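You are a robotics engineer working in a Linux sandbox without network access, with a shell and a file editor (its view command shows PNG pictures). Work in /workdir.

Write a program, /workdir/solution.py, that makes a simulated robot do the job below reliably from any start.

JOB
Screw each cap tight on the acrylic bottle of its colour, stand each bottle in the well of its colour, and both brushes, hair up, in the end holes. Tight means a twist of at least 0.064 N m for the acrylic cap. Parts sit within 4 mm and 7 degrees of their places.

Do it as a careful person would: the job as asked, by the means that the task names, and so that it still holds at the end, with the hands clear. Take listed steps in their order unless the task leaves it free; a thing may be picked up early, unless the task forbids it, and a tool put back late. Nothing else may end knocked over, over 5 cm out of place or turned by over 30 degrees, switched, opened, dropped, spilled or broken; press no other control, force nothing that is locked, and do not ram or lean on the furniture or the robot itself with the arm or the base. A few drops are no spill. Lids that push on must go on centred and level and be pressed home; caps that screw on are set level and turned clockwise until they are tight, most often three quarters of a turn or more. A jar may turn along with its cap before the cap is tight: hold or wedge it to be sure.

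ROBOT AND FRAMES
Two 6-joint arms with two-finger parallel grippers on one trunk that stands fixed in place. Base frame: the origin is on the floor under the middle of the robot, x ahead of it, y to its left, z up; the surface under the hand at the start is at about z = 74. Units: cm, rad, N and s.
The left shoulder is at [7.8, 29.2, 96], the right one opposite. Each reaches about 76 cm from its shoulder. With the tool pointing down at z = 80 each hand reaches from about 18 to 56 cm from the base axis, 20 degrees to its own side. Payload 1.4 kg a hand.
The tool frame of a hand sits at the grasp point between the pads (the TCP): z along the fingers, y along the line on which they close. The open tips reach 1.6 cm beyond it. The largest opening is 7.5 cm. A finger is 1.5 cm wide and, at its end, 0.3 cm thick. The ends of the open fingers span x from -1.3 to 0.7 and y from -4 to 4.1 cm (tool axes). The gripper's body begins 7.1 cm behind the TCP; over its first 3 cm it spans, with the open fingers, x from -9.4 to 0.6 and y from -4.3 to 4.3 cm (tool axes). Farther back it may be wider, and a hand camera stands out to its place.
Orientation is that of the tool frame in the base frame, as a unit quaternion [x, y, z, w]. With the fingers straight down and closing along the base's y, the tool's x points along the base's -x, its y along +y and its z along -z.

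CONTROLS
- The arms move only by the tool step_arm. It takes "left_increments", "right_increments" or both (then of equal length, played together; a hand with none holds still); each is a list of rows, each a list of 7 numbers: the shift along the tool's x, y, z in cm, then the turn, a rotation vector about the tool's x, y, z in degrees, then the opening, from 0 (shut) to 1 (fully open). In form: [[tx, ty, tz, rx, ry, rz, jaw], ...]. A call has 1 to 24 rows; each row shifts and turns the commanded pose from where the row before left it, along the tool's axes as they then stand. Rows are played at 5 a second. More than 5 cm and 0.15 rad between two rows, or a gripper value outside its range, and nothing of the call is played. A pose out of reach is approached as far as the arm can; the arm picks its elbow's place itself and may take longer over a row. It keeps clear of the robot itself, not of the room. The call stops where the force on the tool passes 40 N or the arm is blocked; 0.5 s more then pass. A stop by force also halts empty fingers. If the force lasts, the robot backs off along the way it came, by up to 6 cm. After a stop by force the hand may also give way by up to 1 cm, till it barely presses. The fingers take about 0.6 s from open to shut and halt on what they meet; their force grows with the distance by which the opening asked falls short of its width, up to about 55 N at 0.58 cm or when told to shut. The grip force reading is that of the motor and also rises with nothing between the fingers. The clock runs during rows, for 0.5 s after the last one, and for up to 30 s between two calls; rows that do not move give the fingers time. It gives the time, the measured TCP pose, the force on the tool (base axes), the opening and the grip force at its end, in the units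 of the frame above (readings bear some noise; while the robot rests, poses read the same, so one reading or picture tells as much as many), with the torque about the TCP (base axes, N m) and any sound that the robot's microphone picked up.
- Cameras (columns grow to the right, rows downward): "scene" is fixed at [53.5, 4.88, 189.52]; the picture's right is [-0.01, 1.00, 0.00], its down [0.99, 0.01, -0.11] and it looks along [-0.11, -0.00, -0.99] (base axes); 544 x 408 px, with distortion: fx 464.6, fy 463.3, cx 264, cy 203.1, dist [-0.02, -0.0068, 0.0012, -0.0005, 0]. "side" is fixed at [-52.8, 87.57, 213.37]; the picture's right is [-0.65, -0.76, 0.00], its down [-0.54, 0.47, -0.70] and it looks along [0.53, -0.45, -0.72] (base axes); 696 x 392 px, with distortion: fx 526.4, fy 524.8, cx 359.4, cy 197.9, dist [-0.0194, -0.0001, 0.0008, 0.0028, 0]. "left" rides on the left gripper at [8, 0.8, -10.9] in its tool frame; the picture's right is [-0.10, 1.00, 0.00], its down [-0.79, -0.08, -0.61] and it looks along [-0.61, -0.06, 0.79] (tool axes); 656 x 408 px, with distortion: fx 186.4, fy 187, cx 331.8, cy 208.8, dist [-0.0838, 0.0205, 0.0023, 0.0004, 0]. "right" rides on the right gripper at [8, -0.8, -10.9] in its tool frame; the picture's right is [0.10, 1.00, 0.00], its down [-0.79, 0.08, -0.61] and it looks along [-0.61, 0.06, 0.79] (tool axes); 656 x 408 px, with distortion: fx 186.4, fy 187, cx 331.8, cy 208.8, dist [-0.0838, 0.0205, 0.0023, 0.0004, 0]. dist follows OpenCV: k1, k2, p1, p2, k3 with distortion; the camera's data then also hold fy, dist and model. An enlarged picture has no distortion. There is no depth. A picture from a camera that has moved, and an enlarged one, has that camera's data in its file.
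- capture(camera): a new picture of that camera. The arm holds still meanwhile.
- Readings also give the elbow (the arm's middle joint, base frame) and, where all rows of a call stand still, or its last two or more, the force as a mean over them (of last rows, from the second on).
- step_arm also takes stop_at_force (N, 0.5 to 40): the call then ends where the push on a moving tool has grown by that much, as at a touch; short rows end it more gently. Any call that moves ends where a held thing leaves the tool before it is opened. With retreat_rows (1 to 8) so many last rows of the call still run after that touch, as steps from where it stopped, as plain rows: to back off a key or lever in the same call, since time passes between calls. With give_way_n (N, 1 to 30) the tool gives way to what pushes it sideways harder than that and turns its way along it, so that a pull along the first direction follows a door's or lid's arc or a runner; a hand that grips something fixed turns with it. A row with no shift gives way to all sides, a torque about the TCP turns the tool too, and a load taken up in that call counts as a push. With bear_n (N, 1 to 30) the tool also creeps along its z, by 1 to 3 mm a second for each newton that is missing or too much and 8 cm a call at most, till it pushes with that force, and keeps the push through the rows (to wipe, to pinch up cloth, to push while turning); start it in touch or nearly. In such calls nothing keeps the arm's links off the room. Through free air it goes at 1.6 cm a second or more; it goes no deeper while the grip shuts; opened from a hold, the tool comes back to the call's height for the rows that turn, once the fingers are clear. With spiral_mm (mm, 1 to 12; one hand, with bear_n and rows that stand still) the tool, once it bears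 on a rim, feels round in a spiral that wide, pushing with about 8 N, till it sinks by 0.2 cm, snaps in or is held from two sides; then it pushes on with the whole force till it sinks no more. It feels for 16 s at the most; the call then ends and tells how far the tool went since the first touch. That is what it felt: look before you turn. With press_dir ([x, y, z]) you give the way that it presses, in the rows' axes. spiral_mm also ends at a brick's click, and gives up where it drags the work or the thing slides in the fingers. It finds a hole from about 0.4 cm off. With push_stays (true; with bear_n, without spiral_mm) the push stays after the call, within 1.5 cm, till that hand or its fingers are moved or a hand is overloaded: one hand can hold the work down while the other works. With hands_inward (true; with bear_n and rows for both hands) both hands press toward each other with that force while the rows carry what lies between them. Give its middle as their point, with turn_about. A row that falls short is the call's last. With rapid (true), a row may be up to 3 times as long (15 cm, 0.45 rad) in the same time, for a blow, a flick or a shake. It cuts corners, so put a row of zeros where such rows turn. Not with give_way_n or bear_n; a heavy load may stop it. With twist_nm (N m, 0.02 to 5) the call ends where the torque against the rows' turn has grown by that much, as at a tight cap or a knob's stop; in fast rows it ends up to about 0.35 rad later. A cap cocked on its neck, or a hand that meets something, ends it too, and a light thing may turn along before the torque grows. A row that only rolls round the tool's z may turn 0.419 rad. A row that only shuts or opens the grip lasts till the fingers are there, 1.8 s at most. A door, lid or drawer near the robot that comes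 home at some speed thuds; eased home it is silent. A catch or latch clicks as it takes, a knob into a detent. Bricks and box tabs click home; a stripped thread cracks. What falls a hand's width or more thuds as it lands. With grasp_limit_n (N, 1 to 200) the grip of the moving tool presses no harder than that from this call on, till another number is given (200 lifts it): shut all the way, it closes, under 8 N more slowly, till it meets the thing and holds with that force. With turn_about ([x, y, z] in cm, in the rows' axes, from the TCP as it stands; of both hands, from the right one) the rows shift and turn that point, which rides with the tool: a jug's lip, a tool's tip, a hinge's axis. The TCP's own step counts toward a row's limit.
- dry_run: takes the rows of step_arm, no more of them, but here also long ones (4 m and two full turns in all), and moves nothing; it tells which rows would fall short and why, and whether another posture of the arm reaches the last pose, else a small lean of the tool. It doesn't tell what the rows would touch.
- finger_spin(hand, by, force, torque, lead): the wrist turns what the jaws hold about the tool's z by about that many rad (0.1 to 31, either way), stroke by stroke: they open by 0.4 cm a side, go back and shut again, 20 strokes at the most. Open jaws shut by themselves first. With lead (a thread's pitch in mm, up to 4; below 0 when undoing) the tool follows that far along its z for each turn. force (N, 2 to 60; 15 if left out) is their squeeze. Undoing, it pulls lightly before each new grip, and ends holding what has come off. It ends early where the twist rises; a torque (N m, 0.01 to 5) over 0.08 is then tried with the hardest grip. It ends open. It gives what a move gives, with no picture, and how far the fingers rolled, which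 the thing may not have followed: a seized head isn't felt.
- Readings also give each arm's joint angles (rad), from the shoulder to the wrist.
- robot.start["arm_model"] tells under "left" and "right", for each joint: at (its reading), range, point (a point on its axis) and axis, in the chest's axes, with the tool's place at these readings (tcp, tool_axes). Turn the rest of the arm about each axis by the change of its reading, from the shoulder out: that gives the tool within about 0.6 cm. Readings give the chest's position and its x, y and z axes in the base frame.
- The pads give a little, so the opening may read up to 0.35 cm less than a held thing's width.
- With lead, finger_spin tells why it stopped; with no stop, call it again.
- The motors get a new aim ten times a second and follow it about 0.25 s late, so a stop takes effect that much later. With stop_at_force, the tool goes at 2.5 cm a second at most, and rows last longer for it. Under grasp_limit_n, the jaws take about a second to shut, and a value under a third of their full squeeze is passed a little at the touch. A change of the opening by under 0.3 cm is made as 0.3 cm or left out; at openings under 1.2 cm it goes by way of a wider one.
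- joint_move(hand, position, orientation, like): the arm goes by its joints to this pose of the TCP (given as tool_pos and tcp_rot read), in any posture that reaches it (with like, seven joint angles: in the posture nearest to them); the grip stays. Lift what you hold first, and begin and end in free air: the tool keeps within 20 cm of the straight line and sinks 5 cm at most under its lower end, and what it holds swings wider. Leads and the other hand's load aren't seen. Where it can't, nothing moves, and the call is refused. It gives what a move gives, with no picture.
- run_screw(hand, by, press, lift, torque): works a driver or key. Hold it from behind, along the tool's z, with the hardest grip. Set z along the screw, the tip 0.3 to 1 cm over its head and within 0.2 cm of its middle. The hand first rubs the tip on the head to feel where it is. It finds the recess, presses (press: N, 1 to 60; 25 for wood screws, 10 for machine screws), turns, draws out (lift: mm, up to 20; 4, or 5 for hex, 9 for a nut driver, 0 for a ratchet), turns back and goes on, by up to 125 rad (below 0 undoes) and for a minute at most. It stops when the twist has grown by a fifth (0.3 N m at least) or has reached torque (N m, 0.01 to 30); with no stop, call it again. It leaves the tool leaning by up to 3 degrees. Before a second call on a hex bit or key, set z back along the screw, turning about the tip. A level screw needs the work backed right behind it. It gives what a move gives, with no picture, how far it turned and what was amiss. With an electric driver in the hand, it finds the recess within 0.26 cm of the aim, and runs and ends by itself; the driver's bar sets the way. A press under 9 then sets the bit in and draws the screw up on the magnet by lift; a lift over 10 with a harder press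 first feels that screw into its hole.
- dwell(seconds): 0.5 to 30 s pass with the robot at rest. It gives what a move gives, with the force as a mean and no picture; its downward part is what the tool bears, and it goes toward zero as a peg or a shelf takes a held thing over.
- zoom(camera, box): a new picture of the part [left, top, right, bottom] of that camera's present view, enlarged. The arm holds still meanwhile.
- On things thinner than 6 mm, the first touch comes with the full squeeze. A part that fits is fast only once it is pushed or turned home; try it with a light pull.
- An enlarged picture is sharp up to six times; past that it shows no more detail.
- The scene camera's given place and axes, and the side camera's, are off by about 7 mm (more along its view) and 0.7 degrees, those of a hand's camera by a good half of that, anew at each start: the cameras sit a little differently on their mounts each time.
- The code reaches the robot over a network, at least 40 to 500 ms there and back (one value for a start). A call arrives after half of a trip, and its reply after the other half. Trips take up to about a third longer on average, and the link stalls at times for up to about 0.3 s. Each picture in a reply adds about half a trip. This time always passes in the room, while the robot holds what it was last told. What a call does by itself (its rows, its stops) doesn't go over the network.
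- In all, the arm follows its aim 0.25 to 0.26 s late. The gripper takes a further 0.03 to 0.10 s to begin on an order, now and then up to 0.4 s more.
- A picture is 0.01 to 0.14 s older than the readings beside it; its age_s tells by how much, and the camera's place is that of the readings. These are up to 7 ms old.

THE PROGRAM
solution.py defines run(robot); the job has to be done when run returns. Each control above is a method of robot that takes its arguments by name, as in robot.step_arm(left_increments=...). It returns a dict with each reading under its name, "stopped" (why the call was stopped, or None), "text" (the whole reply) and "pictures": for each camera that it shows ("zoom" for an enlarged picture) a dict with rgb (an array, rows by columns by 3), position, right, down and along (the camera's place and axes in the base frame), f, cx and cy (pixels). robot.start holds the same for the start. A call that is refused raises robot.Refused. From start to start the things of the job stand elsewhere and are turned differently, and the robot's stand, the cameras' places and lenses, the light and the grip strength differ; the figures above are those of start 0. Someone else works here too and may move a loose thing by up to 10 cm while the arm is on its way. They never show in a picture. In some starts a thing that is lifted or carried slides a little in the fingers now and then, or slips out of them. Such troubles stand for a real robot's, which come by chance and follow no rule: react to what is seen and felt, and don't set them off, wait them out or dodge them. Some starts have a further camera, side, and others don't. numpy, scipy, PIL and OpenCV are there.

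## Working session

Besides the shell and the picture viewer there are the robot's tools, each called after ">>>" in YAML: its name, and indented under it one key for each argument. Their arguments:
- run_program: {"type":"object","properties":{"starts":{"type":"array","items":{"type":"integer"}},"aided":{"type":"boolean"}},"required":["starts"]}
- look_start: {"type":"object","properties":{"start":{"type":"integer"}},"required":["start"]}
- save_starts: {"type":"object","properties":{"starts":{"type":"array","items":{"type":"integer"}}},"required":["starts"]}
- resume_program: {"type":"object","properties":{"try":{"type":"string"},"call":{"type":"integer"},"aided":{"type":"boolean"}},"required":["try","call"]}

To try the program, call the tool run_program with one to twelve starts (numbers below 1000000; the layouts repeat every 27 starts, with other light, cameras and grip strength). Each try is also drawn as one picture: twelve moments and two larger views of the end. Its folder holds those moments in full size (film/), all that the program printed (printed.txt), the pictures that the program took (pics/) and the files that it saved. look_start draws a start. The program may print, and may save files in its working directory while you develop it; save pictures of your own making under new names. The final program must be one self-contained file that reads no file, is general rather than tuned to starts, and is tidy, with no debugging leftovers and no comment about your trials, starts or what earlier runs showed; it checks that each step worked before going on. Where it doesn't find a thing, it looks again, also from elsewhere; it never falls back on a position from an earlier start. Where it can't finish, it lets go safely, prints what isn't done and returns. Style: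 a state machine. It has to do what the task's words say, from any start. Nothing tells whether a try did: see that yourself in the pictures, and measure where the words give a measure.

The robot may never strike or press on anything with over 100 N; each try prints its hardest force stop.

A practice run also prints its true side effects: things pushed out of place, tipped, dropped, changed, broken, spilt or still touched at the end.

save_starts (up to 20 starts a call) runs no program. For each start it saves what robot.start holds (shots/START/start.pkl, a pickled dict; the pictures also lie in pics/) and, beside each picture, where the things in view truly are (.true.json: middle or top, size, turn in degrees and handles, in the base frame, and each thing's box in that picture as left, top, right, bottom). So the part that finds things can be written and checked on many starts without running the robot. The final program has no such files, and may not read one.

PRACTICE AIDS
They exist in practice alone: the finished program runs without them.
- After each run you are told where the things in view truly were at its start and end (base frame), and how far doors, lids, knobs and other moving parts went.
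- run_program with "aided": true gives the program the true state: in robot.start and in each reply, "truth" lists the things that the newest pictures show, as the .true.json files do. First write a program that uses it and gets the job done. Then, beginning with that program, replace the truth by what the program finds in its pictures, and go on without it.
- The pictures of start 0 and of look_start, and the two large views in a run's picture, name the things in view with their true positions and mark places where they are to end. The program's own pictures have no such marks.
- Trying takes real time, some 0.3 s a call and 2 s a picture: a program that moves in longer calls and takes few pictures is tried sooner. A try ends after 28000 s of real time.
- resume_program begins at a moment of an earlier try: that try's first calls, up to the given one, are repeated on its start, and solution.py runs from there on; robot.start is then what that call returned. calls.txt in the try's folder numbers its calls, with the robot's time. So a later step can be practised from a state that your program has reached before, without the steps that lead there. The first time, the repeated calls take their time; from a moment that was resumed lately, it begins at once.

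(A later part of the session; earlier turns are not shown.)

```bash
cd /workdir; grep -v "joints allow" runs/019_start2/log.txt | cut -c1-220 | awk '/^PICK/{c++} c>=1' | sed -n '1,330p' | head -c 29000
```

```text
PICK call 80 t 161 cpu 19 the cap of well 1 left cost 3.46 lean 34 held -35 from [ 41.2  -19.38  75.65] -> [49.39 33.32 82.99] ONTO
      fit #85 cap L2.12 sp 0.25 share 0.88 n 42 paint 0.86 d [ 0.17 -0.    0.14] err [ 0.19 -0.02  0.19] tilt 0.6/0
      settle 0.04/0.09 n87
      closed gap 2.70 off [ 0.02 -0.    0.02]
PLACE call 88 t 186 cpu 20 
      fit #91 cap L2.12 sp 0.10 share 1.00 n 29 paint 0.45 d [0.07 0.05 0.06] err [ 0.16 -0.03  0.05] tilt 0.7/1
      fit #91 cap L2.12 sp 0.50 share 1.00 n 29 paint 0.47 d [0.2  0.07 0.01] err [ 0.29 -0.01 -0.  ] tilt 1.2/1
    load [0.1  0.05 1.13] [-0.58 -0.   -0.82] slid 0.11
      fit #93 cap L2.12 sp 0.10 share 0.90 n 26 paint 0.62 d [ 0.01  0.07 -0.02] err [ 0.17 -0.04 -0.01] tilt 0.4/1
      fit #93 cap L2.12 sp 0.50 share 0.97 n 29 paint 0.62 d [ 0.02  0.07 -0.03] err [ 0.18 -0.04 -0.02] tilt 0.6/1
    load [0.1  0.12 1.16] [-0.57  0.   -0.82] slid 0.08
      fit #93 bottle L8.82 sp 0.25 share 0.71 n 55 paint 0.86 d [-0.13 -0.02 -0.03] err [-0.13  0.03  0.04] tilt 0.1/0
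      settle 0.02/0.07 n96
      down push 0: off [0.5  0.05 0.3 ] F [-0.1  0.9  6.3]
      down push 7: off [ 0.1   0.03 -0.24] F [1.4 0.7 7.8]
      fit #101 bottle L8.82 sp 0.25 share 0.61 n 47 paint 0.86 d [ 0.32  0.06 -0.01] err [-0.01 -0.01  0.03] tilt 2.1/0
      fit #101 bottle L10.45 sp 0.25 share 0.69 n 66 paint 0.90 d [0.25 0.15 0.03] err [-0.09  0.08  0.07] tilt 0.6/0
      fit #101 bottle L9.85 sp 0.25 share 0.65 n 62 paint 0.60 d [0.13 0.15 0.03] err [-0.2   0.08  0.07] tilt 0.5/0
    placed the bottle of well 1 [49.44 33.48 74.67]  ([50.7, 33.2, 84.0], 148.0, 0) ([50.7, 33.2, 79.0], 90.0, 0)
CHOOSE call 101 t 205 cpu 20 
TIGHTEN call 101 t 205 cpu 20 the bottle of well 1
      ABSENT #103 the bottle of well 1 share 0.43 n 38 paint 0.29
      fit #106 bottle L10.45 sp 0.25 share 0.79 n 86 paint 0.90 d [ 0.04 -0.06 -0.02] err [-0.04  0.02  0.05] tilt 0.5/0
      settle 0.04/0.09 n107
      closed gap 2.65 off [ 0.    0.08 -0.13]
  !!! Refused('the rows must be a list of 1 to 24 entries') Traceback (most recent call last):
  File "solution.py", line 2037, in g
    try: return f(job)
                ~^^^^^
  File "solution.py", line 1887, in tighten
    self.worker.tighten(self.subject, *self.turning)
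    ~~~~~~~~~~~~~~~~~~~^^^^^^^^^^^^^^^^^^^^^^^^^^^^^
  File "solution.py", line 1779, in tighten
    angle, stopped = self.stroke(arm, tcp, arc, TURNING_PUSH, FINAL_TWIST if was_stopped else TWIST)
                     ~~~~~~~~~~~^^^^^^^^^^^^^^^^^^^^^^^^^^^^^^^^^^^^^^^^^^^^^^^^^^^^^^^^^^^^^^^^^^^^
  File "solution.py", line 1994, in g
    r=f(*a,**k)
  File "solution.py", line 1757, in stroke
    stopped = arm.send(arm.aims_along(path, 1.0, 0.127, push), twist_nm=twist)
  File "solution.py", line 636, in send
    reply = self.read(self.robot.step_arm(**{self.name + "_increments": rows.tolist()}, **options))
                      ~~~~~~~~~~~~~~~~~~~^^^^^^^^^^^^^^^^^^^^^^^^^^^^^^^^^^^^^^^^^^^^^^^^^^^^^^^^^
  File "solution.py", line 1944, in g
    s.n+=1; s.last=f(**kw); s.t=s.last.get('t',s.t)
                   ~^^^^^^
    return self._answer()
           ~~~~~~~~~~~~^^
Refused: the rows must be a list of 1 to 24 entries

RECOVER call 110 t 218 cpu 21 
SURVEY call 113 t 222 cpu 21 
      stand #115 (array([-0.01, -0.01,  0.02]), np.float64(0.0))
   cal left 20 1.10 [-1.    0.69  0.47  2.14 -0.74  2.57] [-0.1  -0.28 -0.37] [ 0.13 -1.21 -0.39  0.03 -0.02] [-0.41 -0.03  0.07]
   cal right 16 1.17 [ 0.65  0.52 -0.08  3.72 -1.46  1.95] [ 1.38 -0.85 -0.71] [-0.13 -0.85 -0.35 -0.3   0.05] [ 0.19 -0.43  0.19]
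      the bottle of well 1 10.45 (array([49.51, 33.33, 79.91]), 'err [-0.07 -0.06  0.09] tilt 0.3/0')
      the bottle of well 2 8.82 (array([32.69, 27.55, 78.95]), 'err [ 0.02  0.15 -0.06] tilt 1.5/0')
      the bottle of well 3 8.82 (array([ 30.78, -35.09,  79.03]), 'err [0.04 0.05 0.02] tilt 0.3/0')
      the bottle of well 4 8.82 (array([39.46, 41.34, 78.94]), 'err [ 0.02  0.02 -0.07] tilt 0.5/0')
      the bottle of well 5 8.82 (array([57.17, -3.97, 79.04]), 'err [0.15 0.01 0.03] tilt 1.3/0')
      a brush 19.5 (array([35.18,  3.2 , 76.19]), 'err [-0.01 -0.04 -0.11] tilt 90.1/90')
      a brush 19.5 (array([30.4 ,  3.1 , 76.24]), 'err [ 0.   -0.06 -0.06] tilt 90.4/90')
      the cap of well 2 2.12 (array([ 32.58, -17.53,  75.61]), 'err [ 0.03 -0.03  0.01] tilt 2.4/0')
      the cap of well 3 2.12 (array([55.54, 19.34, 75.59]), 'err [ 0.02  0.05 -0.01] tilt 0.1/0')
      the cap of well 4 2.12 (array([ 39.47, -30.99,  75.63]), 'err [-0.01  0.    0.04] tilt 1.1/0')
      the cap of well 5 2.12 (array([ 31.76, -11.16,  75.66]), 'err [ 0.02 -0.04  0.06] tilt 0.6/0')
CHOOSE call 145 t 269 cpu 28 
TIGHTEN call 145 t 269 cpu 28 the bottle of well 1
      fit #150 bottle L10.45 sp 0.25 share 0.79 n 86 paint 0.90 d [ 0.01  0.2  -0.02] err [-0.06  0.14  0.06] tilt 0.3/0
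      settle 0.09/0.09 n154
      closed gap 2.65 off [0.11 0.08 0.07]
    stroke 157 of 170 stopped False ([50.7, 33.2, 84.0], 148.0, 0) ([50.7, 33.2, 79.0], 91.0, 0)
      fit #162 bottle L10.32 sp 0.25 share 0.74 n 81 paint 0.90 d [-0.09  0.22  0.01] err [0.05 0.17 0.07] tilt 0.4/0
      settle 0.05/0.09 n164
      closed gap 2.66 off [ 0.   -0.02 -0.02]
    stroke 158 of 170 stopped False ([50.5, 33.4, 83.8], -22.0, 0) ([50.5, 33.4, 79.0], 88.0, 0)
      fit #172 bottle L10.19 sp 0.25 share 0.73 n 81 paint 0.90 d [-0.07  0.12  0.  ] err [-0.02  0.2   0.08] tilt 0.7/0
      settle 0.06/0.09 n174
      closed gap 2.63 off [ 0.02 -0.08 -0.06]
    stroke 158 of 170 stopped False ([50.5, 33.5, 83.7], 168.0, 0) ([50.5, 33.5, 79.0], 85.0, 0)
      fit #182 bottle L10.06 sp 0.25 share 0.72 n 80 paint 0.90 d [0.06 0.16 0.  ] err [0.05 0.16 0.08] tilt 0.6/0
      settle 0.12/0.09 n187
      closed gap 2.66 off [0.05 0.09 0.1 ]
    stroke 158 of 170 stopped False ([50.5, 33.7, 83.6], -1.0, 0) ([50.5, 33.7, 79.0], 81.0, 0)
      fit #195 bottle L9.92 sp 0.25 share 0.72 n 78 paint 0.90 d [ 0.18 -0.04  0.02] err [0.03 0.11 0.1 ] tilt 0.2/0
      settle 0.10/0.09 n198
      closed gap 2.66 off [ 0.1  -0.05  0.11]
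    stroke 157 of 170 stopped False ([50.7, 33.7, 83.4], -172.0, 0) ([50.7, 33.7, 79.0], 79.0, 0)
      fit #206 bottle L9.85 sp 0.25 share 0.75 n 82 paint 0.90 d [ 0.09 -0.29  0.02] err [0.12 0.12 0.12] tilt 0.6/0
      settle 0.08/0.09 n208
      closed gap 2.63 off [-0.02  0.09  0.14]
    stroke 156 of 170 stopped False ([50.7, 33.4, 83.4], 21.0, 0) ([50.7, 33.4, 79.0], -40.0, 0)
      fit #216 bottle L9.85 sp 0.25 share 0.72 n 71 paint 0.90 d [-0.81  0.39 -0.  ] err [0.02 0.23 0.12] tilt 0.8/0
      settle 0.08/0.09 n219
      closed gap 2.66 off [0.02 0.06 0.05]
   [call 222 step_arm stopped: stopped in row 3 (left hand): the torque grew by the amount asked; the commanded pose is now the measured one]
    stroke 4 of 170 stopped True ([50.0, 33.7, 83.4], -149.0, 0) ([50.0, 33.7, 79.0], 154.0, 0)
      fit #226 bottle L9.85 sp 0.25 share 0.76 n 83 paint 0.90 d [ 0.08 -0.35  0.01] err [ 0.09 -0.02  0.13] tilt 0.8/0
      settle 0.08/0.09 n227
      closed gap 2.66 off [-0.07 -0.19  0.13]
  !!! Refused('the rows must be a list of 1 to 24 entries') Traceback (most recent call last):
  File "solution.py", line 2037, in g
    try: return f(job)
                ~^^^^^
  File "solution.py", line 1887, in tighten
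    self.worker.tighten(self.subject, *self.turning)
    ~~~~~~~~~~~~~~~~~~~^^^^^^^^^^^^^^^^^^^^^^^^^^^^^
  File "solution.py", line 1779, in tighten
    angle, stopped = self.stroke(arm, tcp, arc, TURNING_PUSH, FINAL_TWIST if was_stopped else TWIST)
                     ~~~~~~~~~~~^^^^^^^^^^^^^^^^^^^^^^^^^^^^^^^^^^^^^^^^^^^^^^^^^^^^^^^^^^^^^^^^^^^^
  File "solution.py", line 1994, in g
    r=f(*a,**k)
  File "solution.py", line 1757, in stroke
    stopped = arm.send(arm.aims_along(path, 1.0, 0.127, push), twist_nm=twist)
  File "solution.py", line 636, in send
    reply = self.read(self.robot.step_arm(**{self.name + "_increments": rows.tolist()}, **options))
                      ~~~~~~~~~~~~~~~~~~~^^^^^^^^^^^^^^^^^^^^^^^^^^^^^^^^^^^^^^^^^^^^^^^^^^^^^^^^^
  File "solution.py", line 1944, in g
    s.n+=1; s.last=f(**kw); s.t=s.last.get('t',s.t)
                   ~^^^^^^
    return self._answer()
           ~~~~~~~~~~~~^^
Refused: the rows must be a list of 1 to 24 entries

RECOVER call 230 t 444 cpu 30 
SURVEY call 233 t 448 cpu 30 
      stand #235 (array([-0.03, -0.01,  0.01]), np.float64(0.01))
   cal left 24 1.06 [-0.98  0.71  0.48  2.14 -0.75  2.59] [-0.09 -0.27 -0.38] [ 0.12 -1.24 -0.38  0.02 -0.02] [-0.41 -0.04  0.07]
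   cal right 20 1.12 [ 0.66  0.48 -0.03  3.72 -1.44  1.96] [ 1.4  -0.83 -0.74] [-0.13 -0.86 -0.36 -0.3   0.05] [ 0.19 -0.44  0.16]
      the bottle of well 1 10.45 (array([48.66, 33.63, 79.69]), 'err [ 0.01 -0.03 -0.13] tilt 1.8/0')
      the bottle of well 2 8.82 (array([32.72, 27.52, 78.94]), 'err [ 0.04  0.12 -0.06] tilt 1.1/0')
      the bottle of well 3 8.82 (array([ 30.81, -35.12,  79.01]), 'err [ 0.06  0.02 -0.  ] tilt 0.5/0')
      the bottle of well 4 8.82 (array([39.47, 41.38, 78.94]), 'err [ 0.03  0.06 -0.07] tilt 0.7/0')
      the bottle of well 5 8.82 (array([57.12, -3.95, 79.04]), 'err [0.1  0.04 0.03] tilt 1.2/0')
      a brush 19.5 (array([35.2 ,  3.17, 76.24]), 'err [ 0.   -0.07 -0.05] tilt 90.9/90')
      a brush 19.5 (array([30.38,  3.08, 76.24]), 'err [-0.01 -0.08 -0.06] tilt 90.8/90')
      the cap of well 2 2.12 (array([ 32.57, -17.53,  75.6 ]), 'err [ 0.02 -0.03  0.01] tilt 2.9/0')
      the cap of well 3 2.12 (array([55.54, 19.31, 75.58]), 'err [ 0.02  0.02 -0.02] tilt 0.8/0')
      the cap of well 4 2.12 (array([ 39.46, -30.94,  75.6 ]), 'err [-0.02  0.05  0.  ] tilt 1.8/0')
      the cap of well 5 2.12 (array([ 31.71, -11.11,  75.63]), 'err [-0.03  0.01  0.03] tilt 0.5/0')
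CHOOSE call 265 t 493 cpu 37 
TIGHTEN call 265 t 493 cpu 37 the bottle of well 1
      fit #270 bottle L10.45 sp 0.25 share 0.56 n 60 paint 0.90 d [-0.05 -0.04 -0.03] err [-0.05 -0.07 -0.16] tilt 1.7/0
      fit #270 bottle L10.45 sp 0.80 share 0.53 n 57 paint 0.90 d [-0.04 -0.04 -0.01] err [-0.05 -0.07 -0.14] tilt 1.8/0
  !!! Trouble('the bottle of well 1 is not to be seen where it should be') 
RECOVER call 270 t 506 cpu 37 
SURVEY call 271 t 507 cpu 37 
      stand #273 (array([-0.02, -0.  , -0.01]), np.float64(0.01))
   cal left 24 1.12 [-0.95  0.78  0.34  2.27 -0.73  2.62] [-0.08 -0.24 -0.43] [ 0.11 -1.27 -0.35  0.05 -0.02] [-0.41 -0.05  0.05]
   cal right 24 1.05 [ 0.68  0.45  0.    3.71 -1.44  1.97] [ 1.42 -0.84 -0.75] [-0.15 -0.85 -0.37 -0.3   0.05] [ 0.18 -0.44  0.15]
      the bottle of well 1 9.850000000000001 (array([48.65, 33.67, 79.49]), 'err [-0.02 -0.01 -0.03] tilt 0.3/0')
      the bottle of well 2 8.82 (array([32.71, 27.59, 78.91]), 'err [ 0.03  0.18 -0.1 ] tilt 1.2/0')
      the bottle of well 3 8.82 (array([ 30.8 , -35.1 ,  79.03]), 'err [0.05 0.04 0.03] tilt 0.2/0')
      the bottle of well 4 8.82 (array([39.48, 41.34, 78.95]), 'err [ 0.04  0.02 -0.05] tilt 0.6/0')
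      the bottle of well 5 8.82 (array([57.16, -3.93, 79.06]), 'err [0.14 0.05 0.05] tilt 0.9/0')
      a brush 19.5 (array([35.19,  3.2 , 76.27]), 'err [-0.01 -0.04 -0.03] tilt 89.8/90')
      a brush 19.5 (array([30.38,  3.1 , 76.3 ]), 'err [-0.02 -0.06  0.  ] tilt 89.8/90')
      the cap of well 2 2.12 (array([ 32.58, -17.53,  75.61]), 'err [ 0.03 -0.03  0.01] tilt 3.1/0')
      the cap of well 3 2.12 (array([55.54, 19.32, 75.57]), 'err [ 0.02  0.03 -0.02] tilt 1.3/0')
      the cap of well 4 2.12 (array([ 39.46, -30.95,  75.56]), 'err [-0.01  0.04 -0.03] tilt 2.9/0')
      the cap of well 5 2.12 (array([ 31.72, -11.13,  75.68]), 'err [-0.01 -0.01  0.08] tilt 1.3/0')
CHOOSE call 303 t 554 cpu 44 
TIGHTEN call 303 t 554 cpu 44 the bottle of well 1
      fit #308 bottle L9.85 sp 0.25 share 0.71 n 76 paint 0.90 d [ 0.05 -0.07  0.01] err [ 0.03 -0.07 -0.02] tilt 0.4/0
      settle 0.02/0.09 n311
      closed gap 2.66 off [ 0.03 -0.04 -0.02]
  !!! Refused('the rows must be a list of 1 to 24 entries') Traceback (most recent call last):
  File "solution.py", line 2037, in g
    try: return f(job)
                ~^^^^^
  File "solution.py", line 1887, in tighten
    self.worker.tighten(self.subject, *self.turning)
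    ~~~~~~~~~~~~~~~~~~~^^^^^^^^^^^^^^^^^^^^^^^^^^^^^
  File "solution.py", line 1779, in tighten
    angle, stopped = self.stroke(arm, tcp, arc, TURNING_PUSH, FINAL_TWIST if was_stopped else TWIST)
                     ~~~~~~~~~~~^^^^^^^^^^^^^^^^^^^^^^^^^^^^^^^^^^^^^^^^^^^^^^^^^^^^^^^^^^^^^^^^^^^^
  File "solution.py", line 1994, in g
    r=f(*a,**k)
  File "solution.py", line 1757, in stroke
    stopped = arm.send(arm.aims_along(path, 1.0, 0.127, push), twist_nm=twist)
  File "solution.py", line 636, in send
    reply = self.read(self.robot.step_arm(**{self.name + "_increments": rows.tolist()}, **options))
                      ~~~~~~~~~~~~~~~~~~~^^^^^^^^^^^^^^^^^^^^^^^^^^^^^^^^^^^^^^^^^^^^^^^^^^^^^^^^^
  File "solution.py", line 1944, in g
    s.n+=1; s.last=f(**kw); s.t=s.last.get('t',s.t)
                   ~^^^^^^
    return self._answer()
           ~~~~~~~~~~~~^^
Refused: the rows must be a list of 1 to 24 entries

RECOVER call 314 t 571 cpu 45 
SURVEY call 317 t 575 cpu 45 
      stand #319 (array([-0.02, -0.01,  0.  ]), np.float64(0.02))
   cal left 24 1.12 [-0.98  0.85  0.41  2.13 -0.75  2.58] [-0.09 -0.26 -0.35] [ 0.1  -1.31 -0.36  0.02 -0.02] [-0.39 -0.05  0.07]
   cal right 24 1.07 [ 0.69  0.47 -0.03  3.74 -1.43  1.99] [ 1.42 -0.84 -0.76] [-0.14 -0.86 -0.39 -0.3   0.05] [ 0.18 -0.45  0.14]
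      the bottle of well 1 10.45 (array([48.63, 33.62, 79.71]), 'err [-0.03 -0.04 -0.11] tilt 1.6/0')
      the bottle of well 2 8.82 (array([32.7 , 27.57, 78.92]), 'err [ 0.02  0.17 -0.09] tilt 1.4/0')
      the bottle of well 3 8.82 (array([ 30.77, -35.09,  79.06]), 'err [0.02 0.05 0.05] tilt 0.1/0')
      the bottle of well 4 8.82 (array([39.44, 41.31, 78.99]), 'err [-0.   -0.01 -0.02] tilt 0.6/0')
      the bottle of well 5 8.82 (array([57.13, -3.94, 79.05]), 'err [0.11 0.05 0.04] tilt 1.1/0')
      a brush 19.5 (array([35.2 ,  3.19, 76.27]), 'err [ 0.   -0.05 -0.03] tilt 89.8/90')
      a brush 19.5 (array([30.4 ,  3.1 , 76.28]), 'err [ 0.01 -0.06 -0.02] tilt 90.1/90')
      the cap of well 2 2.12 (array([ 32.56, -17.52,  75.6 ]), 'err [ 0.01 -0.02  0.  ] tilt 3.2/0')
      the cap of well 3 2.12 (array([55.53, 19.33, 75.55]), 'err [ 0.01  0.03 -0.04] tilt 2.9/0')
      the cap of well 4 2.12 (array([ 39.47, -30.97,  75.53]), 'err [-0.01  0.02 -0.07] tilt 3.1/0')
      the cap of well 5 2.12 (array([ 31.73, -11.11,  75.66]), 'err [-0.01  0.01  0.06] tilt 1.6/0')
CHOOSE call 349 t 622 cpu 53 
TIGHTEN call 349 t 622 cpu 53 the bottle of well 1
      fit #354 bottle L10.45 sp 0.25 share 0.56 n 60 paint 0.90 d [ 0.14 -0.03  0.03] err [ 0.1  -0.06 -0.09] tilt 1.8/0
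      fit #354 bottle L10.45 sp 0.80 share 0.55 n 59 paint 0.90 d [ 0.14 -0.02 -0.  ] err [ 0.1  -0.05 -0.12] tilt 1.7/0
  !!! Trouble('the bottle of well 1 is not to be seen where it should be') 
RECOVER call 354 t 632 cpu 53 
SURVEY call 355 t 633 cpu 53 
      stand #357 (array([-0.02, -0.  , -0.01]), np.float64(0.02))
   cal left 24 1.11 [-1.01  0.81  0.47  2.12 -0.8   2.58] [-0.08 -0.27 -0.35] [ 0.14 -1.3  -0.37  0.01 -0.02] [-0.4  -0.04  0.06]
   cal right 24 1.06 [ 0.69  0.43 -0.09  3.79 -1.44  1.99] [ 1.41 -0.84 -0.77] [-0.17 -0.82 -0.39 -0.3   0.06] [ 0.19 -0.45  0.15]
      the bottle of well 1 10.45 (array([48.63, 33.54, 79.77]), 'err [-0.03 -0.12 -0.06] tilt 1.7/0')
      the bottle of well 2 8.82 (array([32.73, 27.56, 78.94]), 'err [ 0.05  0.16 -0.07] tilt 1.5/0')
      the bottle of well 3 8.82 (array([ 30.77, -35.09,  79.1 ]), 'err [0.02 0.05 0.09] tilt 0.2/0')
      the bottle of well 4 8.82 (array([39.45, 41.36, 78.99]), 'err [ 0.01  0.04 -0.01] tilt 0.6/0')
      the bottle of well 5 8.82 (array([57.16, -3.98, 79.05]), 'err [0.14 0.01 0.04] tilt 1.1/0')
      a brush 19.5 (array([35.2 ,  3.19, 76.24]), 'err [ 0.01 -0.05 -0.06] tilt 90.4/90')
      a brush 19.5 (array([30.39,  3.13, 76.2 ]), 'err [ 0.   -0.03 -0.1 ] tilt 90.1/90')
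      the cap of well 2 2.12 (array([ 32.56, -17.49,  75.61]), 'err [0.01 0.01 0.01] tilt 3.2/0')
      the cap of well 3 2.12 (array([55.55, 19.3 , 75.56]), 'err [ 0.03  0.01 -0.04] tilt 3.8/0')
      the cap of well 4 2.12 (array([ 39.48, -30.99,  75.51]), 'err [-0.   -0.   -0.09] tilt 3.2/0')
      the cap of well 5 2.12 (array([ 31.73, -11.11,  75.63]), 'err [-0.    0.01  0.03] tilt 1.6/0')
CHOOSE call 387 t 679 cpu 61 
PICK call 387 t 679 cpu 61 the cap of well 2 left cost 2.57 lean 17 held -20 from [ 32.56 -17.49  75.61] -> [32.71 27.46 82.86] ONTO
      fit #393 cap L2.12 sp 0.25 share 0.84 n 42 paint 0.86 d [ 0.14 -0.09  0.1 ] err [ 0.15 -0.08  0.11] tilt 1.9/0
      settle 0.09/0.09 n396
      closed gap 2.67 off [ 0.08  0.09 -0.16]
PLACE call 397 t 700 cpu 61 
      fit #399 cap L2.12 sp 0.10 share 0.93 n 27 paint 0.86 d [0.07 0.07 0.07] err [ 0.01 -0.07 -0.03] tilt 0.6/3
      fit #399 cap L2.12 sp 0.50 share 0.97 n 28 paint 0.86 d [0.17 0.09 0.  ] err [ 0.11 -0.05 -0.1 ] tilt 4.8/3
    load [-0.05  0.07  0.98] [-0.34 -0.   -0.94] slid 0.13
      fit #401 cap L2.12 sp 0.10 share 0.88 n 28 paint 0.86 d [-0.01  0.02 -0.02] err [ 0.08 -0.06 -0.15] tilt 1.2/2
      fit #401 cap L2.12 sp 0.50 share 0.85 n 28 paint 0.86 d [ 0.02  0.01 -0.04] err [ 0.11 -0.07 -0.17] tilt 4.3/2
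    load [-0.03  0.09  0.99] [-0.32  0.   -0.95] slid 0.04
      fit #401 bottle L8.82 sp 0.25 share 0.75 n 54 paint 0.86 d [-0.05 -0.21  0.02] err [ 0.   -0.05 -0.05] tilt 1.9/0
      settle 0.06/0.07 n405
      down push 0: off [ 0.7  -0.01  0.01] F [-0.4 -0.8  1.4]
      down push 7: off [ 0.39  0.04 -0.08] F [ 5.  -1.3  1.8]
      fit #410 bottle L8.82 sp 0.25 share 0.70 n 58 paint 0.86 d [0.44 0.06 0.05] err [-0.16 -0.    0.  ] tilt 1.5/0
      fit #410 bottle L10.45 sp 0.25 share 0.80 n 84 paint 0.90 d [0.68 0.03 0.06] err [ 0.08 -0.03  0.01] tilt 1.9/0
      fit #410 bottle L9.85 sp 0.25 share 0.69 n 70 paint 0.90 d [0.65 0.03 0.03] err [ 0.05 -0.03 -0.02] tilt 2.3/0
    placed the bottle of well 2 [33.5  27.39 74.61]  ([34.3, 27.5, 84.0], -171.0, 0) ([34.3, 27.5, 79.0], 136.0, 0)
CHOOSE call 410 t 718 cpu 62 
TIGHTEN call 410 t 718 cpu 62 the bottle of well 2
      fit #415 bottle L10.45 sp 0.25 share 0.73 n 80 paint 0.90 d [-0.08  0.03 -0.01] err [-0.03 -0.   -0.  ] tilt 0.2/0
      settle 0.08/0.09 n417
      closed gap 2.63 off [ 0.04 -0.05 -0.07]
    stroke 152 of 170 stopped False ([34.3, 27.5, 84.0], -171.0, 0) ([34.3, 27.5, 79.0], 136.0, 0)
      fit #425 bottle L10.32 sp 0.25 share 0.75 n 79 paint 0.90 d [-0.13  0.01 -0.01] err [ 0.04 -0.   -0.01] tilt 0.7/0
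      settle 0.05/0.09 n426
      closed gap 2.66 off [-0.02 -0.09 -0.07]
    stroke 151 of 170 stopped False ([34.1, 27.5, 83.8], 19.0, 0) ([34.1, 27.5, 79.0], 134.0, 0)
      fit #434 bottle L10.20 sp 0.25 share 0.81 n 88 paint 0.90 d [ 0.03  0.   -0.02] err [-0.03  0.   -0.03] tilt 0.3/0
      settle 0.05/0.09 n438
      closed gap 2.66 off [-0.04  0.01 -0.05]
    stroke 151 of 170 stopped False ([34.2, 27.5, 83.7], -152.0, 0) ([34.2, 27.5, 79.0], 131.0, 0)
      fit #446 bottle L10.07 sp 0.25 share 0.72 n 78 paint 0.90 d [-0.05  0.21 -0.02] err [ 0.02  0.13 -0.05] tilt 0.8/0
      settle 0.04/0.09 n448
      closed gap 2.65 off [ 0.02 -0.   -0.07]
    stroke 151 of 170 stopped False ([34.1, 27.6, 83.5], 38.0, 0) ([34.1, 27.6, 79.0], 129.0, 0)
      fit #456 bottle L9.95 sp 0.25 share 0.69 n 74 paint 0.90 d [-0.12 -0.01 -0.02] err [-0.    0.12 -0.07] tilt 1.2/0
      settle 0.04/0.09 n459
      closed gap 2.65 off [ 0.02 -0.11  0.04]
    stroke 150 of 170 stopped False ([34.0, 27.6, 83.4], -132.0, 0) ([34.0, 27.6, 79.0], 127.0, 0)
      fit #467 bottle L9.85 sp 0.25 share 0.76 n 76 paint 0.90 d [-0.67  0.35  0.07] err [-0.07  0.08 -0.  ] tilt 0.4/0
      settle 0.02/0.09 n470
      closed gap 2.66 off [0.03 0.02 0.06]
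   [call 473 step_arm stopped: stopped in row 3 (left hand): the torque grew by the amount asked; the commanded pose is now the measured one]
    stroke 5 of 170 stopped True ([33.4, 28.0, 83.4], 59.0, 0) ([33.4, 28.0, 79.0], 5.0, 0)
      fit #477 bottle L9.85 sp 0.25 share 0.80 n 86 paint 0.90 d [ 0.05 -0.16 -0.01] err [-0.02  0.12 -0.01] tilt 0.5/0
      settle 0.07/0.09 n478
      closed gap 2.66 off [-0.06 -0.03  0.03]
    stroke 149 of 170 stopped False ([33.4, 27.8, 83.4], 55.0, 0) ([33.4, 27.8, 79.0], 2.0, 0)
      fit #486 bottle L9.85 sp 0.25 share 0.64 n 64 paint 0.90 d [-1.   -0.05  0.04] err [ 0.06  0.09 -0.07] tilt 2.6/3
      fit #486 bottle L9.85 sp 0.80 share 0.80 n 80 paint 0.90 d [-1.03 -0.12  0.08] err [ 0.02  0.01 -0.03] tilt 2.7/3
      settle 0.06/0.09 n488
      closed gap 2.65 off [-0.12 -0.08  0.04]
    stroke 148 of 170 stopped False ([32.5, 27.7, 83.4], -113.0, 3) ([32.3, 27.8, 79.1], -166.0, 3)
      fit #496 bottle L9.85 sp 0.25 share 0.78 n 83 paint 0.90 d [-0.06 -0.09 -0.07] err [-0.02  0.12  0.  ] tilt 0.5/0
      settle 0.03/0.09 n500
      closed gap 2.66 off [ 0.07 -0.04 -0.02]
   [call 503 step_arm stopped: stopped in row 3 (left hand): the torque grew by the amount asked; the commanded pose is now the measured one]
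    stroke 4 of 170 stopped True ([32.3, 27.6, 83.4], 80.0, 0) ([32.3, 27.6, 79.0], 27.0, 0)
      fit #507 bottle L9.85 sp 0.25 share 0.77 n 82 paint 0.90 d [ 0.   -0.12  0.02] err [-0.02  0.1   0.02] tilt 0.3/0
      settle 0.07/0.09 n508
      closed gap 2.65 off [-0.02 -0.05 -0.1 ]
   [call 511 step_arm stopped: stopped in row 3 (left hand): the torque grew by the amount asked; the commanded pose is now the measured one]
    stroke 5 of 170 stopped True ([32.3, 27.5, 83.4], 77.0, 0) ([32.3, 27.5, 79.0], 24.0, 0)
      fit #516 bottle L9.85 sp 0.25 share 0.81 n 87 paint 0.90 d [-0.03 -0.27  0.01] err [-0.05 -0.07  0.03] tilt 0.3/0
      fit #516 bottle L10.15 sp 0.25 share 0.67 n 74 paint 0.90 d [-0.03 -0.28 -0.16] err [-0.06 -0.08 -0.14] tilt 0.9/0
      fit #516 bottle L10.45 sp 0.25 share 0.55 n 60 paint 0.90 d [-0.05 -0.34 -0.1 ] err [-0.07 -0.13 -0.08] tilt 1.3/0
CHOOSE call 516 t 928 cpu 65 
PICK call 516 t 928 cpu 68 the bottle of well 3 right cost 1.39 lean 0 held 0 from [ 30.77 -35.09  79.1 ] -> [ 35.77 -19.05  74.6 ] 
      fit #522 bottle L8.82 sp 0.25 share 0.88 n 77 paint 0.86 d [-0.03 -0.04  0.  ] err [-0.01  0.02  0.09] tilt 0.7/0
      settle 0.07/0.09 n526
      closed gap 3.42 off [0.01 0.06 0.05]
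PLACE call 527 t 950 cpu 68 
      fit #529 bottle L8.82 sp 0.10 share 0.78 n 52 paint 0.80 d [0.01 0.06 0.02] err [-0.08  0.15  0.08] tilt 0.9/0
      fit #529 bottle L8.82 sp 0.50 share 0.73 n 48 paint 0.80 d [-0.07  0.04  0.18] err [-0.15  0.13  0.24] tilt 1.5/0
    load [-0.03  0.06  1.92] [ 0.01 -0.   -1.  ] slid 0.09
  !!! TypeError("can't multiply sequence by non-int of type 'numpy.bool'") Traceback (most recent call last):
  File "solution.py", line 2037, in g
    try: return f(job)
                ~^^^^^
  File "solution.py", line 1881, in place
    self.worker.place(transfer.arm, transfer.thing, [(transfer.goal, 0.0)], transfer.onto)
    ~~~~~~~~~~~~~~~~~^^^^^^^^^^^^^^^^^^^^^^^^^^^^^^^^^^^^^^^^^^^^^^^^^^^^^^^^^^^^^^^^^^^^^
  File "solution.py", line 1994, in g
    r=f(*a,**k)
  File "solution.py", line 1743, in place
    self.lower(arm, goal, onto)
    ~~~~~~~~~~^^^^^^^^^^^^^^^^^
  File "solution.py", line 1718, in lower
    stages = [(0, 0), (0, SEATING_PUSH)] if onto else [(depth - 0.9, 0)] * (depth > 1) + [(-0.12, 0)]
                                                      ~~~~~~~~~~~~~~~~~~~^~~~~~~~~~~~~
TypeError: can't multiply sequence by non-int of type 'numpy.bool'
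```

```bash
cd /workdir; ls runs/019_start2 | head -30; cat runs/019_start2/printed.txt | cut -c1-300 | head -40; ls runs; ls runs/014*; cat runs/014*/log.txt | cut -c1-200 | tail -40
```

```text
calls.txt
ck_101.pkl
ck_113.pkl
ck_145.pkl
ck_233.pkl
ck_265.pkl
ck_271.pkl
ck_303.pkl
ck_317.pkl
ck_349.pkl
ck_355.pkl
ck_387.pkl
ck_410.pkl
ck_47.pkl
ck_516.pkl
ck_80.pkl
film
film.png
log.txt
pics
printed.txt
rec.pkl
solution.py
TIGHTEN: the rows must be a list of 1 to 24 entries
TIGHTEN: the rows must be a list of 1 to 24 entries
TIGHTEN: the bottle of well 1 is not to be seen where it should be
TIGHTEN: the rows must be a list of 1 to 24 entries
TIGHTEN: the bottle of well 1 is not to be seen where it should be
calls 530 t 955.7 cpu 68
Traceback (most recent call last):
  File "solution.py", line 2046, in run
    try: _J[0].run()
         ~~~~~~~~~^^
  File "solution.py", line 1819, in run
    self.state = getattr(self, self.state.name.lower())()
                 ~~~~~~~~~~~~~~~~~~~~~~~~~~~~~~~~~~~~~~^^
  File "solution.py", line 2037, in g
    try: return f(job)
                ~^^^^^
  File "solution.py", line 1881, in place
    self.worker.place(transfer.arm, transfer.thing, [(transfer.goal, 0.0)], transfer.onto)
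    ~~~~~~~~~~~~~~~~~^^^^^^^^^^^^^^^^^^^^^^^^^^^^^^^^^^^^^^^^^^^^^^^^^^^^^^^^^^^^^^^^^^^^^
  File "solution.py", line 1994, in g
    r=f(*a,**k)
  File "solution.py", line 1743, in place
    self.lower(arm, goal, onto)
    ~~~~~~~~~~^^^^^^^^^^^^^^^^^
  File "solution.py", line 1718, in lower
    stages = [(0, 0), (0, SEATING_PUSH)] if onto else [(depth - 0.9, 0)] * (depth > 1) + [(-0.12, 0)]
                                                      ~~~~~~~~~~~~~~~~~~~^~~~~~~~~~~~~
TypeError: can't multiply sequence by non-int of type 'numpy.bool'
002_start1
004_start0
005_start0
005_start1
005_start7
006_start0
007_start0
008_start0
009_start0
010_start6
011_start6
012_start6
013_start6
014_start6
015_start0
016_start0
017_start0
018_start11
018_start16
018_start2
018_start21
018_start24
018_start26
018_start28
018_start4
018_start6
018_start8
019_start2
calls.txt
film
film.png
log.txt
pics
printed.txt
solution.py
turn 3 tw 0.050 [26.96 -5.36 84.29] roll -58 4.0 -0.05 2.67 stopped in row 21 (left hand): the torque grew by the amount asked; the commanded pose is now the measured one None cap [27.0, -5.1, 83.4] -
open [26.93 -5.25 84.18] roll -57 4.0 -0.05 2.67 stopped in row 21 (left hand): the torque grew by the amount asked; the commanded pose is now the measured one None cap [27.0, -5.2, 83.4] -120.0 0 bot
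   settle 0.03
regrip [27.07 -5.19 84.44] roll 88 -0.4 -0.05 2.67  None cap [27.1, -5.1, 83.4] -120.0 1 bot [27.2, -5.2, 79.1] -68.0 1 REL -772.0
press [27.02 -4.98 83.91] roll 88 21.8 0.03 2.65  None cap [27.2, -5.2, 83.4] -120.0 0 bot [27.3, -5.2, 79.0] -68.0 0 REL -772.0
turn 4 tw 0.064 [27.09 -5.21 84.2 ] roll 86 8.2 -0.14 2.65 stopped in row 3 (left hand): the torque grew by the amount asked; the commanded pose is now the measured one None cap [27.2, -5.2, 83.4] -12
open [26.99 -5.09 84.08] roll 87 8.2 -0.14 2.65 stopped in row 3 (left hand): the torque grew by the amount asked; the commanded pose is now the measured one None cap [27.3, -5.2, 83.4] -121.0 0 bot [
   settle 0.03
regrip [27.31 -5.17 84.39] roll 88 0.2 -0.02 2.65  None cap [27.2, -5.2, 83.4] -121.0 0 bot [27.2, -5.2, 79.0] -68.0 0 REL -773.0
press [27.09 -4.86 83.89] roll 87 23.4 0.05 2.65  None cap [27.2, -5.2, 83.4] -121.0 0 bot [27.2, -5.2, 79.0] -68.0 0 REL -773.0
turn 5 tw 0.064 [27.25 -5.15 84.23] roll 85 8.2 -0.13 2.65 stopped in row 3 (left hand): the torque grew by the amount asked; the commanded pose is now the measured one None cap [27.2, -5.2, 83.4] -12
open [27.05 -4.89 84.05] roll 86 8.2 -0.13 2.65 stopped in row 3 (left hand): the torque grew by the amount asked; the commanded pose is now the measured one None cap [27.2, -5.2, 83.4] -122.0 0 bot [
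   settle 0.04
regrip [27.15 -5.12 84.42] roll 88 -0.2 -0.1 2.65  None cap [27.1, -5.1, 83.4] -122.0 0 bot [27.1, -5.1, 79.0] -70.0 0 REL -772.0
press [27.04 -4.93 83.95] roll 87 23.7 0.08 2.65  None cap [27.1, -5.2, 83.4] -122.0 0 bot [27.1, -5.2, 79.0] -70.0 0 REL -772.0
turn 6 tw 0.080 [27.14 -5.19 84.26] roll 85 8.2 -0.09 2.65 stopped in row 3 (left hand): the torque grew by the amount asked; the commanded pose is now the measured one None cap [27.1, -5.2, 83.4] -12
open [26.92 -5.02 84.11] roll 86 8.2 -0.09 2.65 stopped in row 3 (left hand): the torque grew by the amount asked; the commanded pose is now the measured one None cap [27.1, -5.2, 83.4] -124.0 0 bot [
   settle 0.08
regrip [27.05 -5.08 84.47] roll 88 -0.3 -0.06 2.65  None cap [27.0, -5.1, 83.4] -124.0 1 bot [27.0, -5.1, 79.0] -71.0 1 REL -773.0
press [26.99 -4.9  84.02] roll 87 21.9 0.06 2.62  None cap [27.0, -5.1, 83.4] -124.0 0 bot [27.0, -5.1, 79.0] -71.0 0 REL -773.0
turn 7 tw 0.080 [27.03 -5.13 84.32] roll 86 8.3 -0.11 2.62 stopped in row 3 (left hand): the torque grew by the amount asked; the commanded pose is now the measured one None cap [27.0, -5.2, 83.4] -12
open [26.98 -5.1  84.27] roll 86 8.3 -0.11 2.62 stopped in row 3 (left hand): the torque grew by the amount asked; the commanded pose is now the measured one None cap [27.0, -5.2, 83.4] -125.0 0 bot [
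   settle 0.06
regrip [27.05 -5.19 84.46] roll 87 1.9 0.02 2.65  None cap [27.0, -5.2, 83.4] -125.0 0 bot [27.0, -5.2, 79.0] -73.0 0 REL -772.0
press [26.84 -4.92 84.03] roll 87 24.3 0.03 2.65  None cap [27.0, -5.2, 83.4] -125.0 0 bot [27.0, -5.2, 79.0] -73.0 0 REL -772.0
turn 8 tw 0.090 [26.94 -5.23 84.37] roll 85 9.2 -0.07 2.65 stopped in row 3 (left hand): the torque grew by the amount asked; the commanded pose is now the measured one None cap [27.0, -5.2, 83.4] -12
open [26.74 -5.01 84.18] roll 86 9.2 -0.07 2.65 stopped in row 3 (left hand): the torque grew by the amount asked; the commanded pose is now the measured one None cap [27.0, -5.2, 83.4] -127.0 0 bot [
   settle 0.04
regrip [27.05 -5.24 84.4 ] roll 88 0.4 -0.05 2.62  None cap [27.0, -5.2, 83.4] -126.0 0 bot [27.0, -5.2, 79.0] -74.0 0 REL -772.0
press [26.87 -4.91 83.91] roll 88 23.4 0.03 2.62  None cap [27.0, -5.2, 83.4] -126.0 0 bot [27.0, -5.2, 79.0] -74.0 0 REL -772.0
turn 9 tw 0.100 [26.96 -5.17 84.22] roll 86 9.0 -0.1 2.62 stopped in row 3 (left hand): the torque grew by the amount asked; the commanded pose is now the measured one None cap [27.0, -5.2, 83.4] -128
open [26.88 -5.07 84.07] roll 87 9.0 -0.1 2.62 stopped in row 3 (left hand): the torque grew by the amount asked; the commanded pose is now the measured one None cap [27.0, -5.2, 83.4] -128.0 0 bot [2
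   settle 0.02
regrip [27.01 -5.16 84.37] roll 88 0.0 -0.03 2.62  None cap [26.9, -5.2, 83.4] -128.0 1 bot [26.9, -5.2, 79.0] -75.0 0 REL -773.0
press [26.81 -4.97 83.87] roll 88 24.2 0.01 2.62  None cap [26.9, -5.2, 83.4] -127.0 0 bot [26.9, -5.2, 79.0] -75.0 0 REL -772.0
turn 10 tw 0.120 [26.92 -5.22 84.2 ] roll 86 8.4 -0.12 2.62 stopped in row 3 (left hand): the torque grew by the amount asked; the commanded pose is now the measured one None cap [27.0, -5.2, 83.4] -1
open [26.76 -5.01 84.  ] roll 86 8.4 -0.12 2.62 stopped in row 3 (left hand): the torque grew by the amount asked; the commanded pose is now the measured one None cap [26.9, -5.3, 83.4] -129.0 0 bot [
   settle 0.05
regrip [26.91 -5.34 84.42] roll 88 0.3 -0.04 2.62  None cap [27.0, -5.3, 83.4] -129.0 0 bot [26.9, -5.3, 79.0] -76.0 0 REL -773.0
up [26.94 -5.21 89.86] roll 87 -3.2 0.04 4.54  None cap [26.9, -5.3, 83.4] -129.0 0 bot [26.9, -5.3, 79.0] -76.0 0 REL -773.0
```

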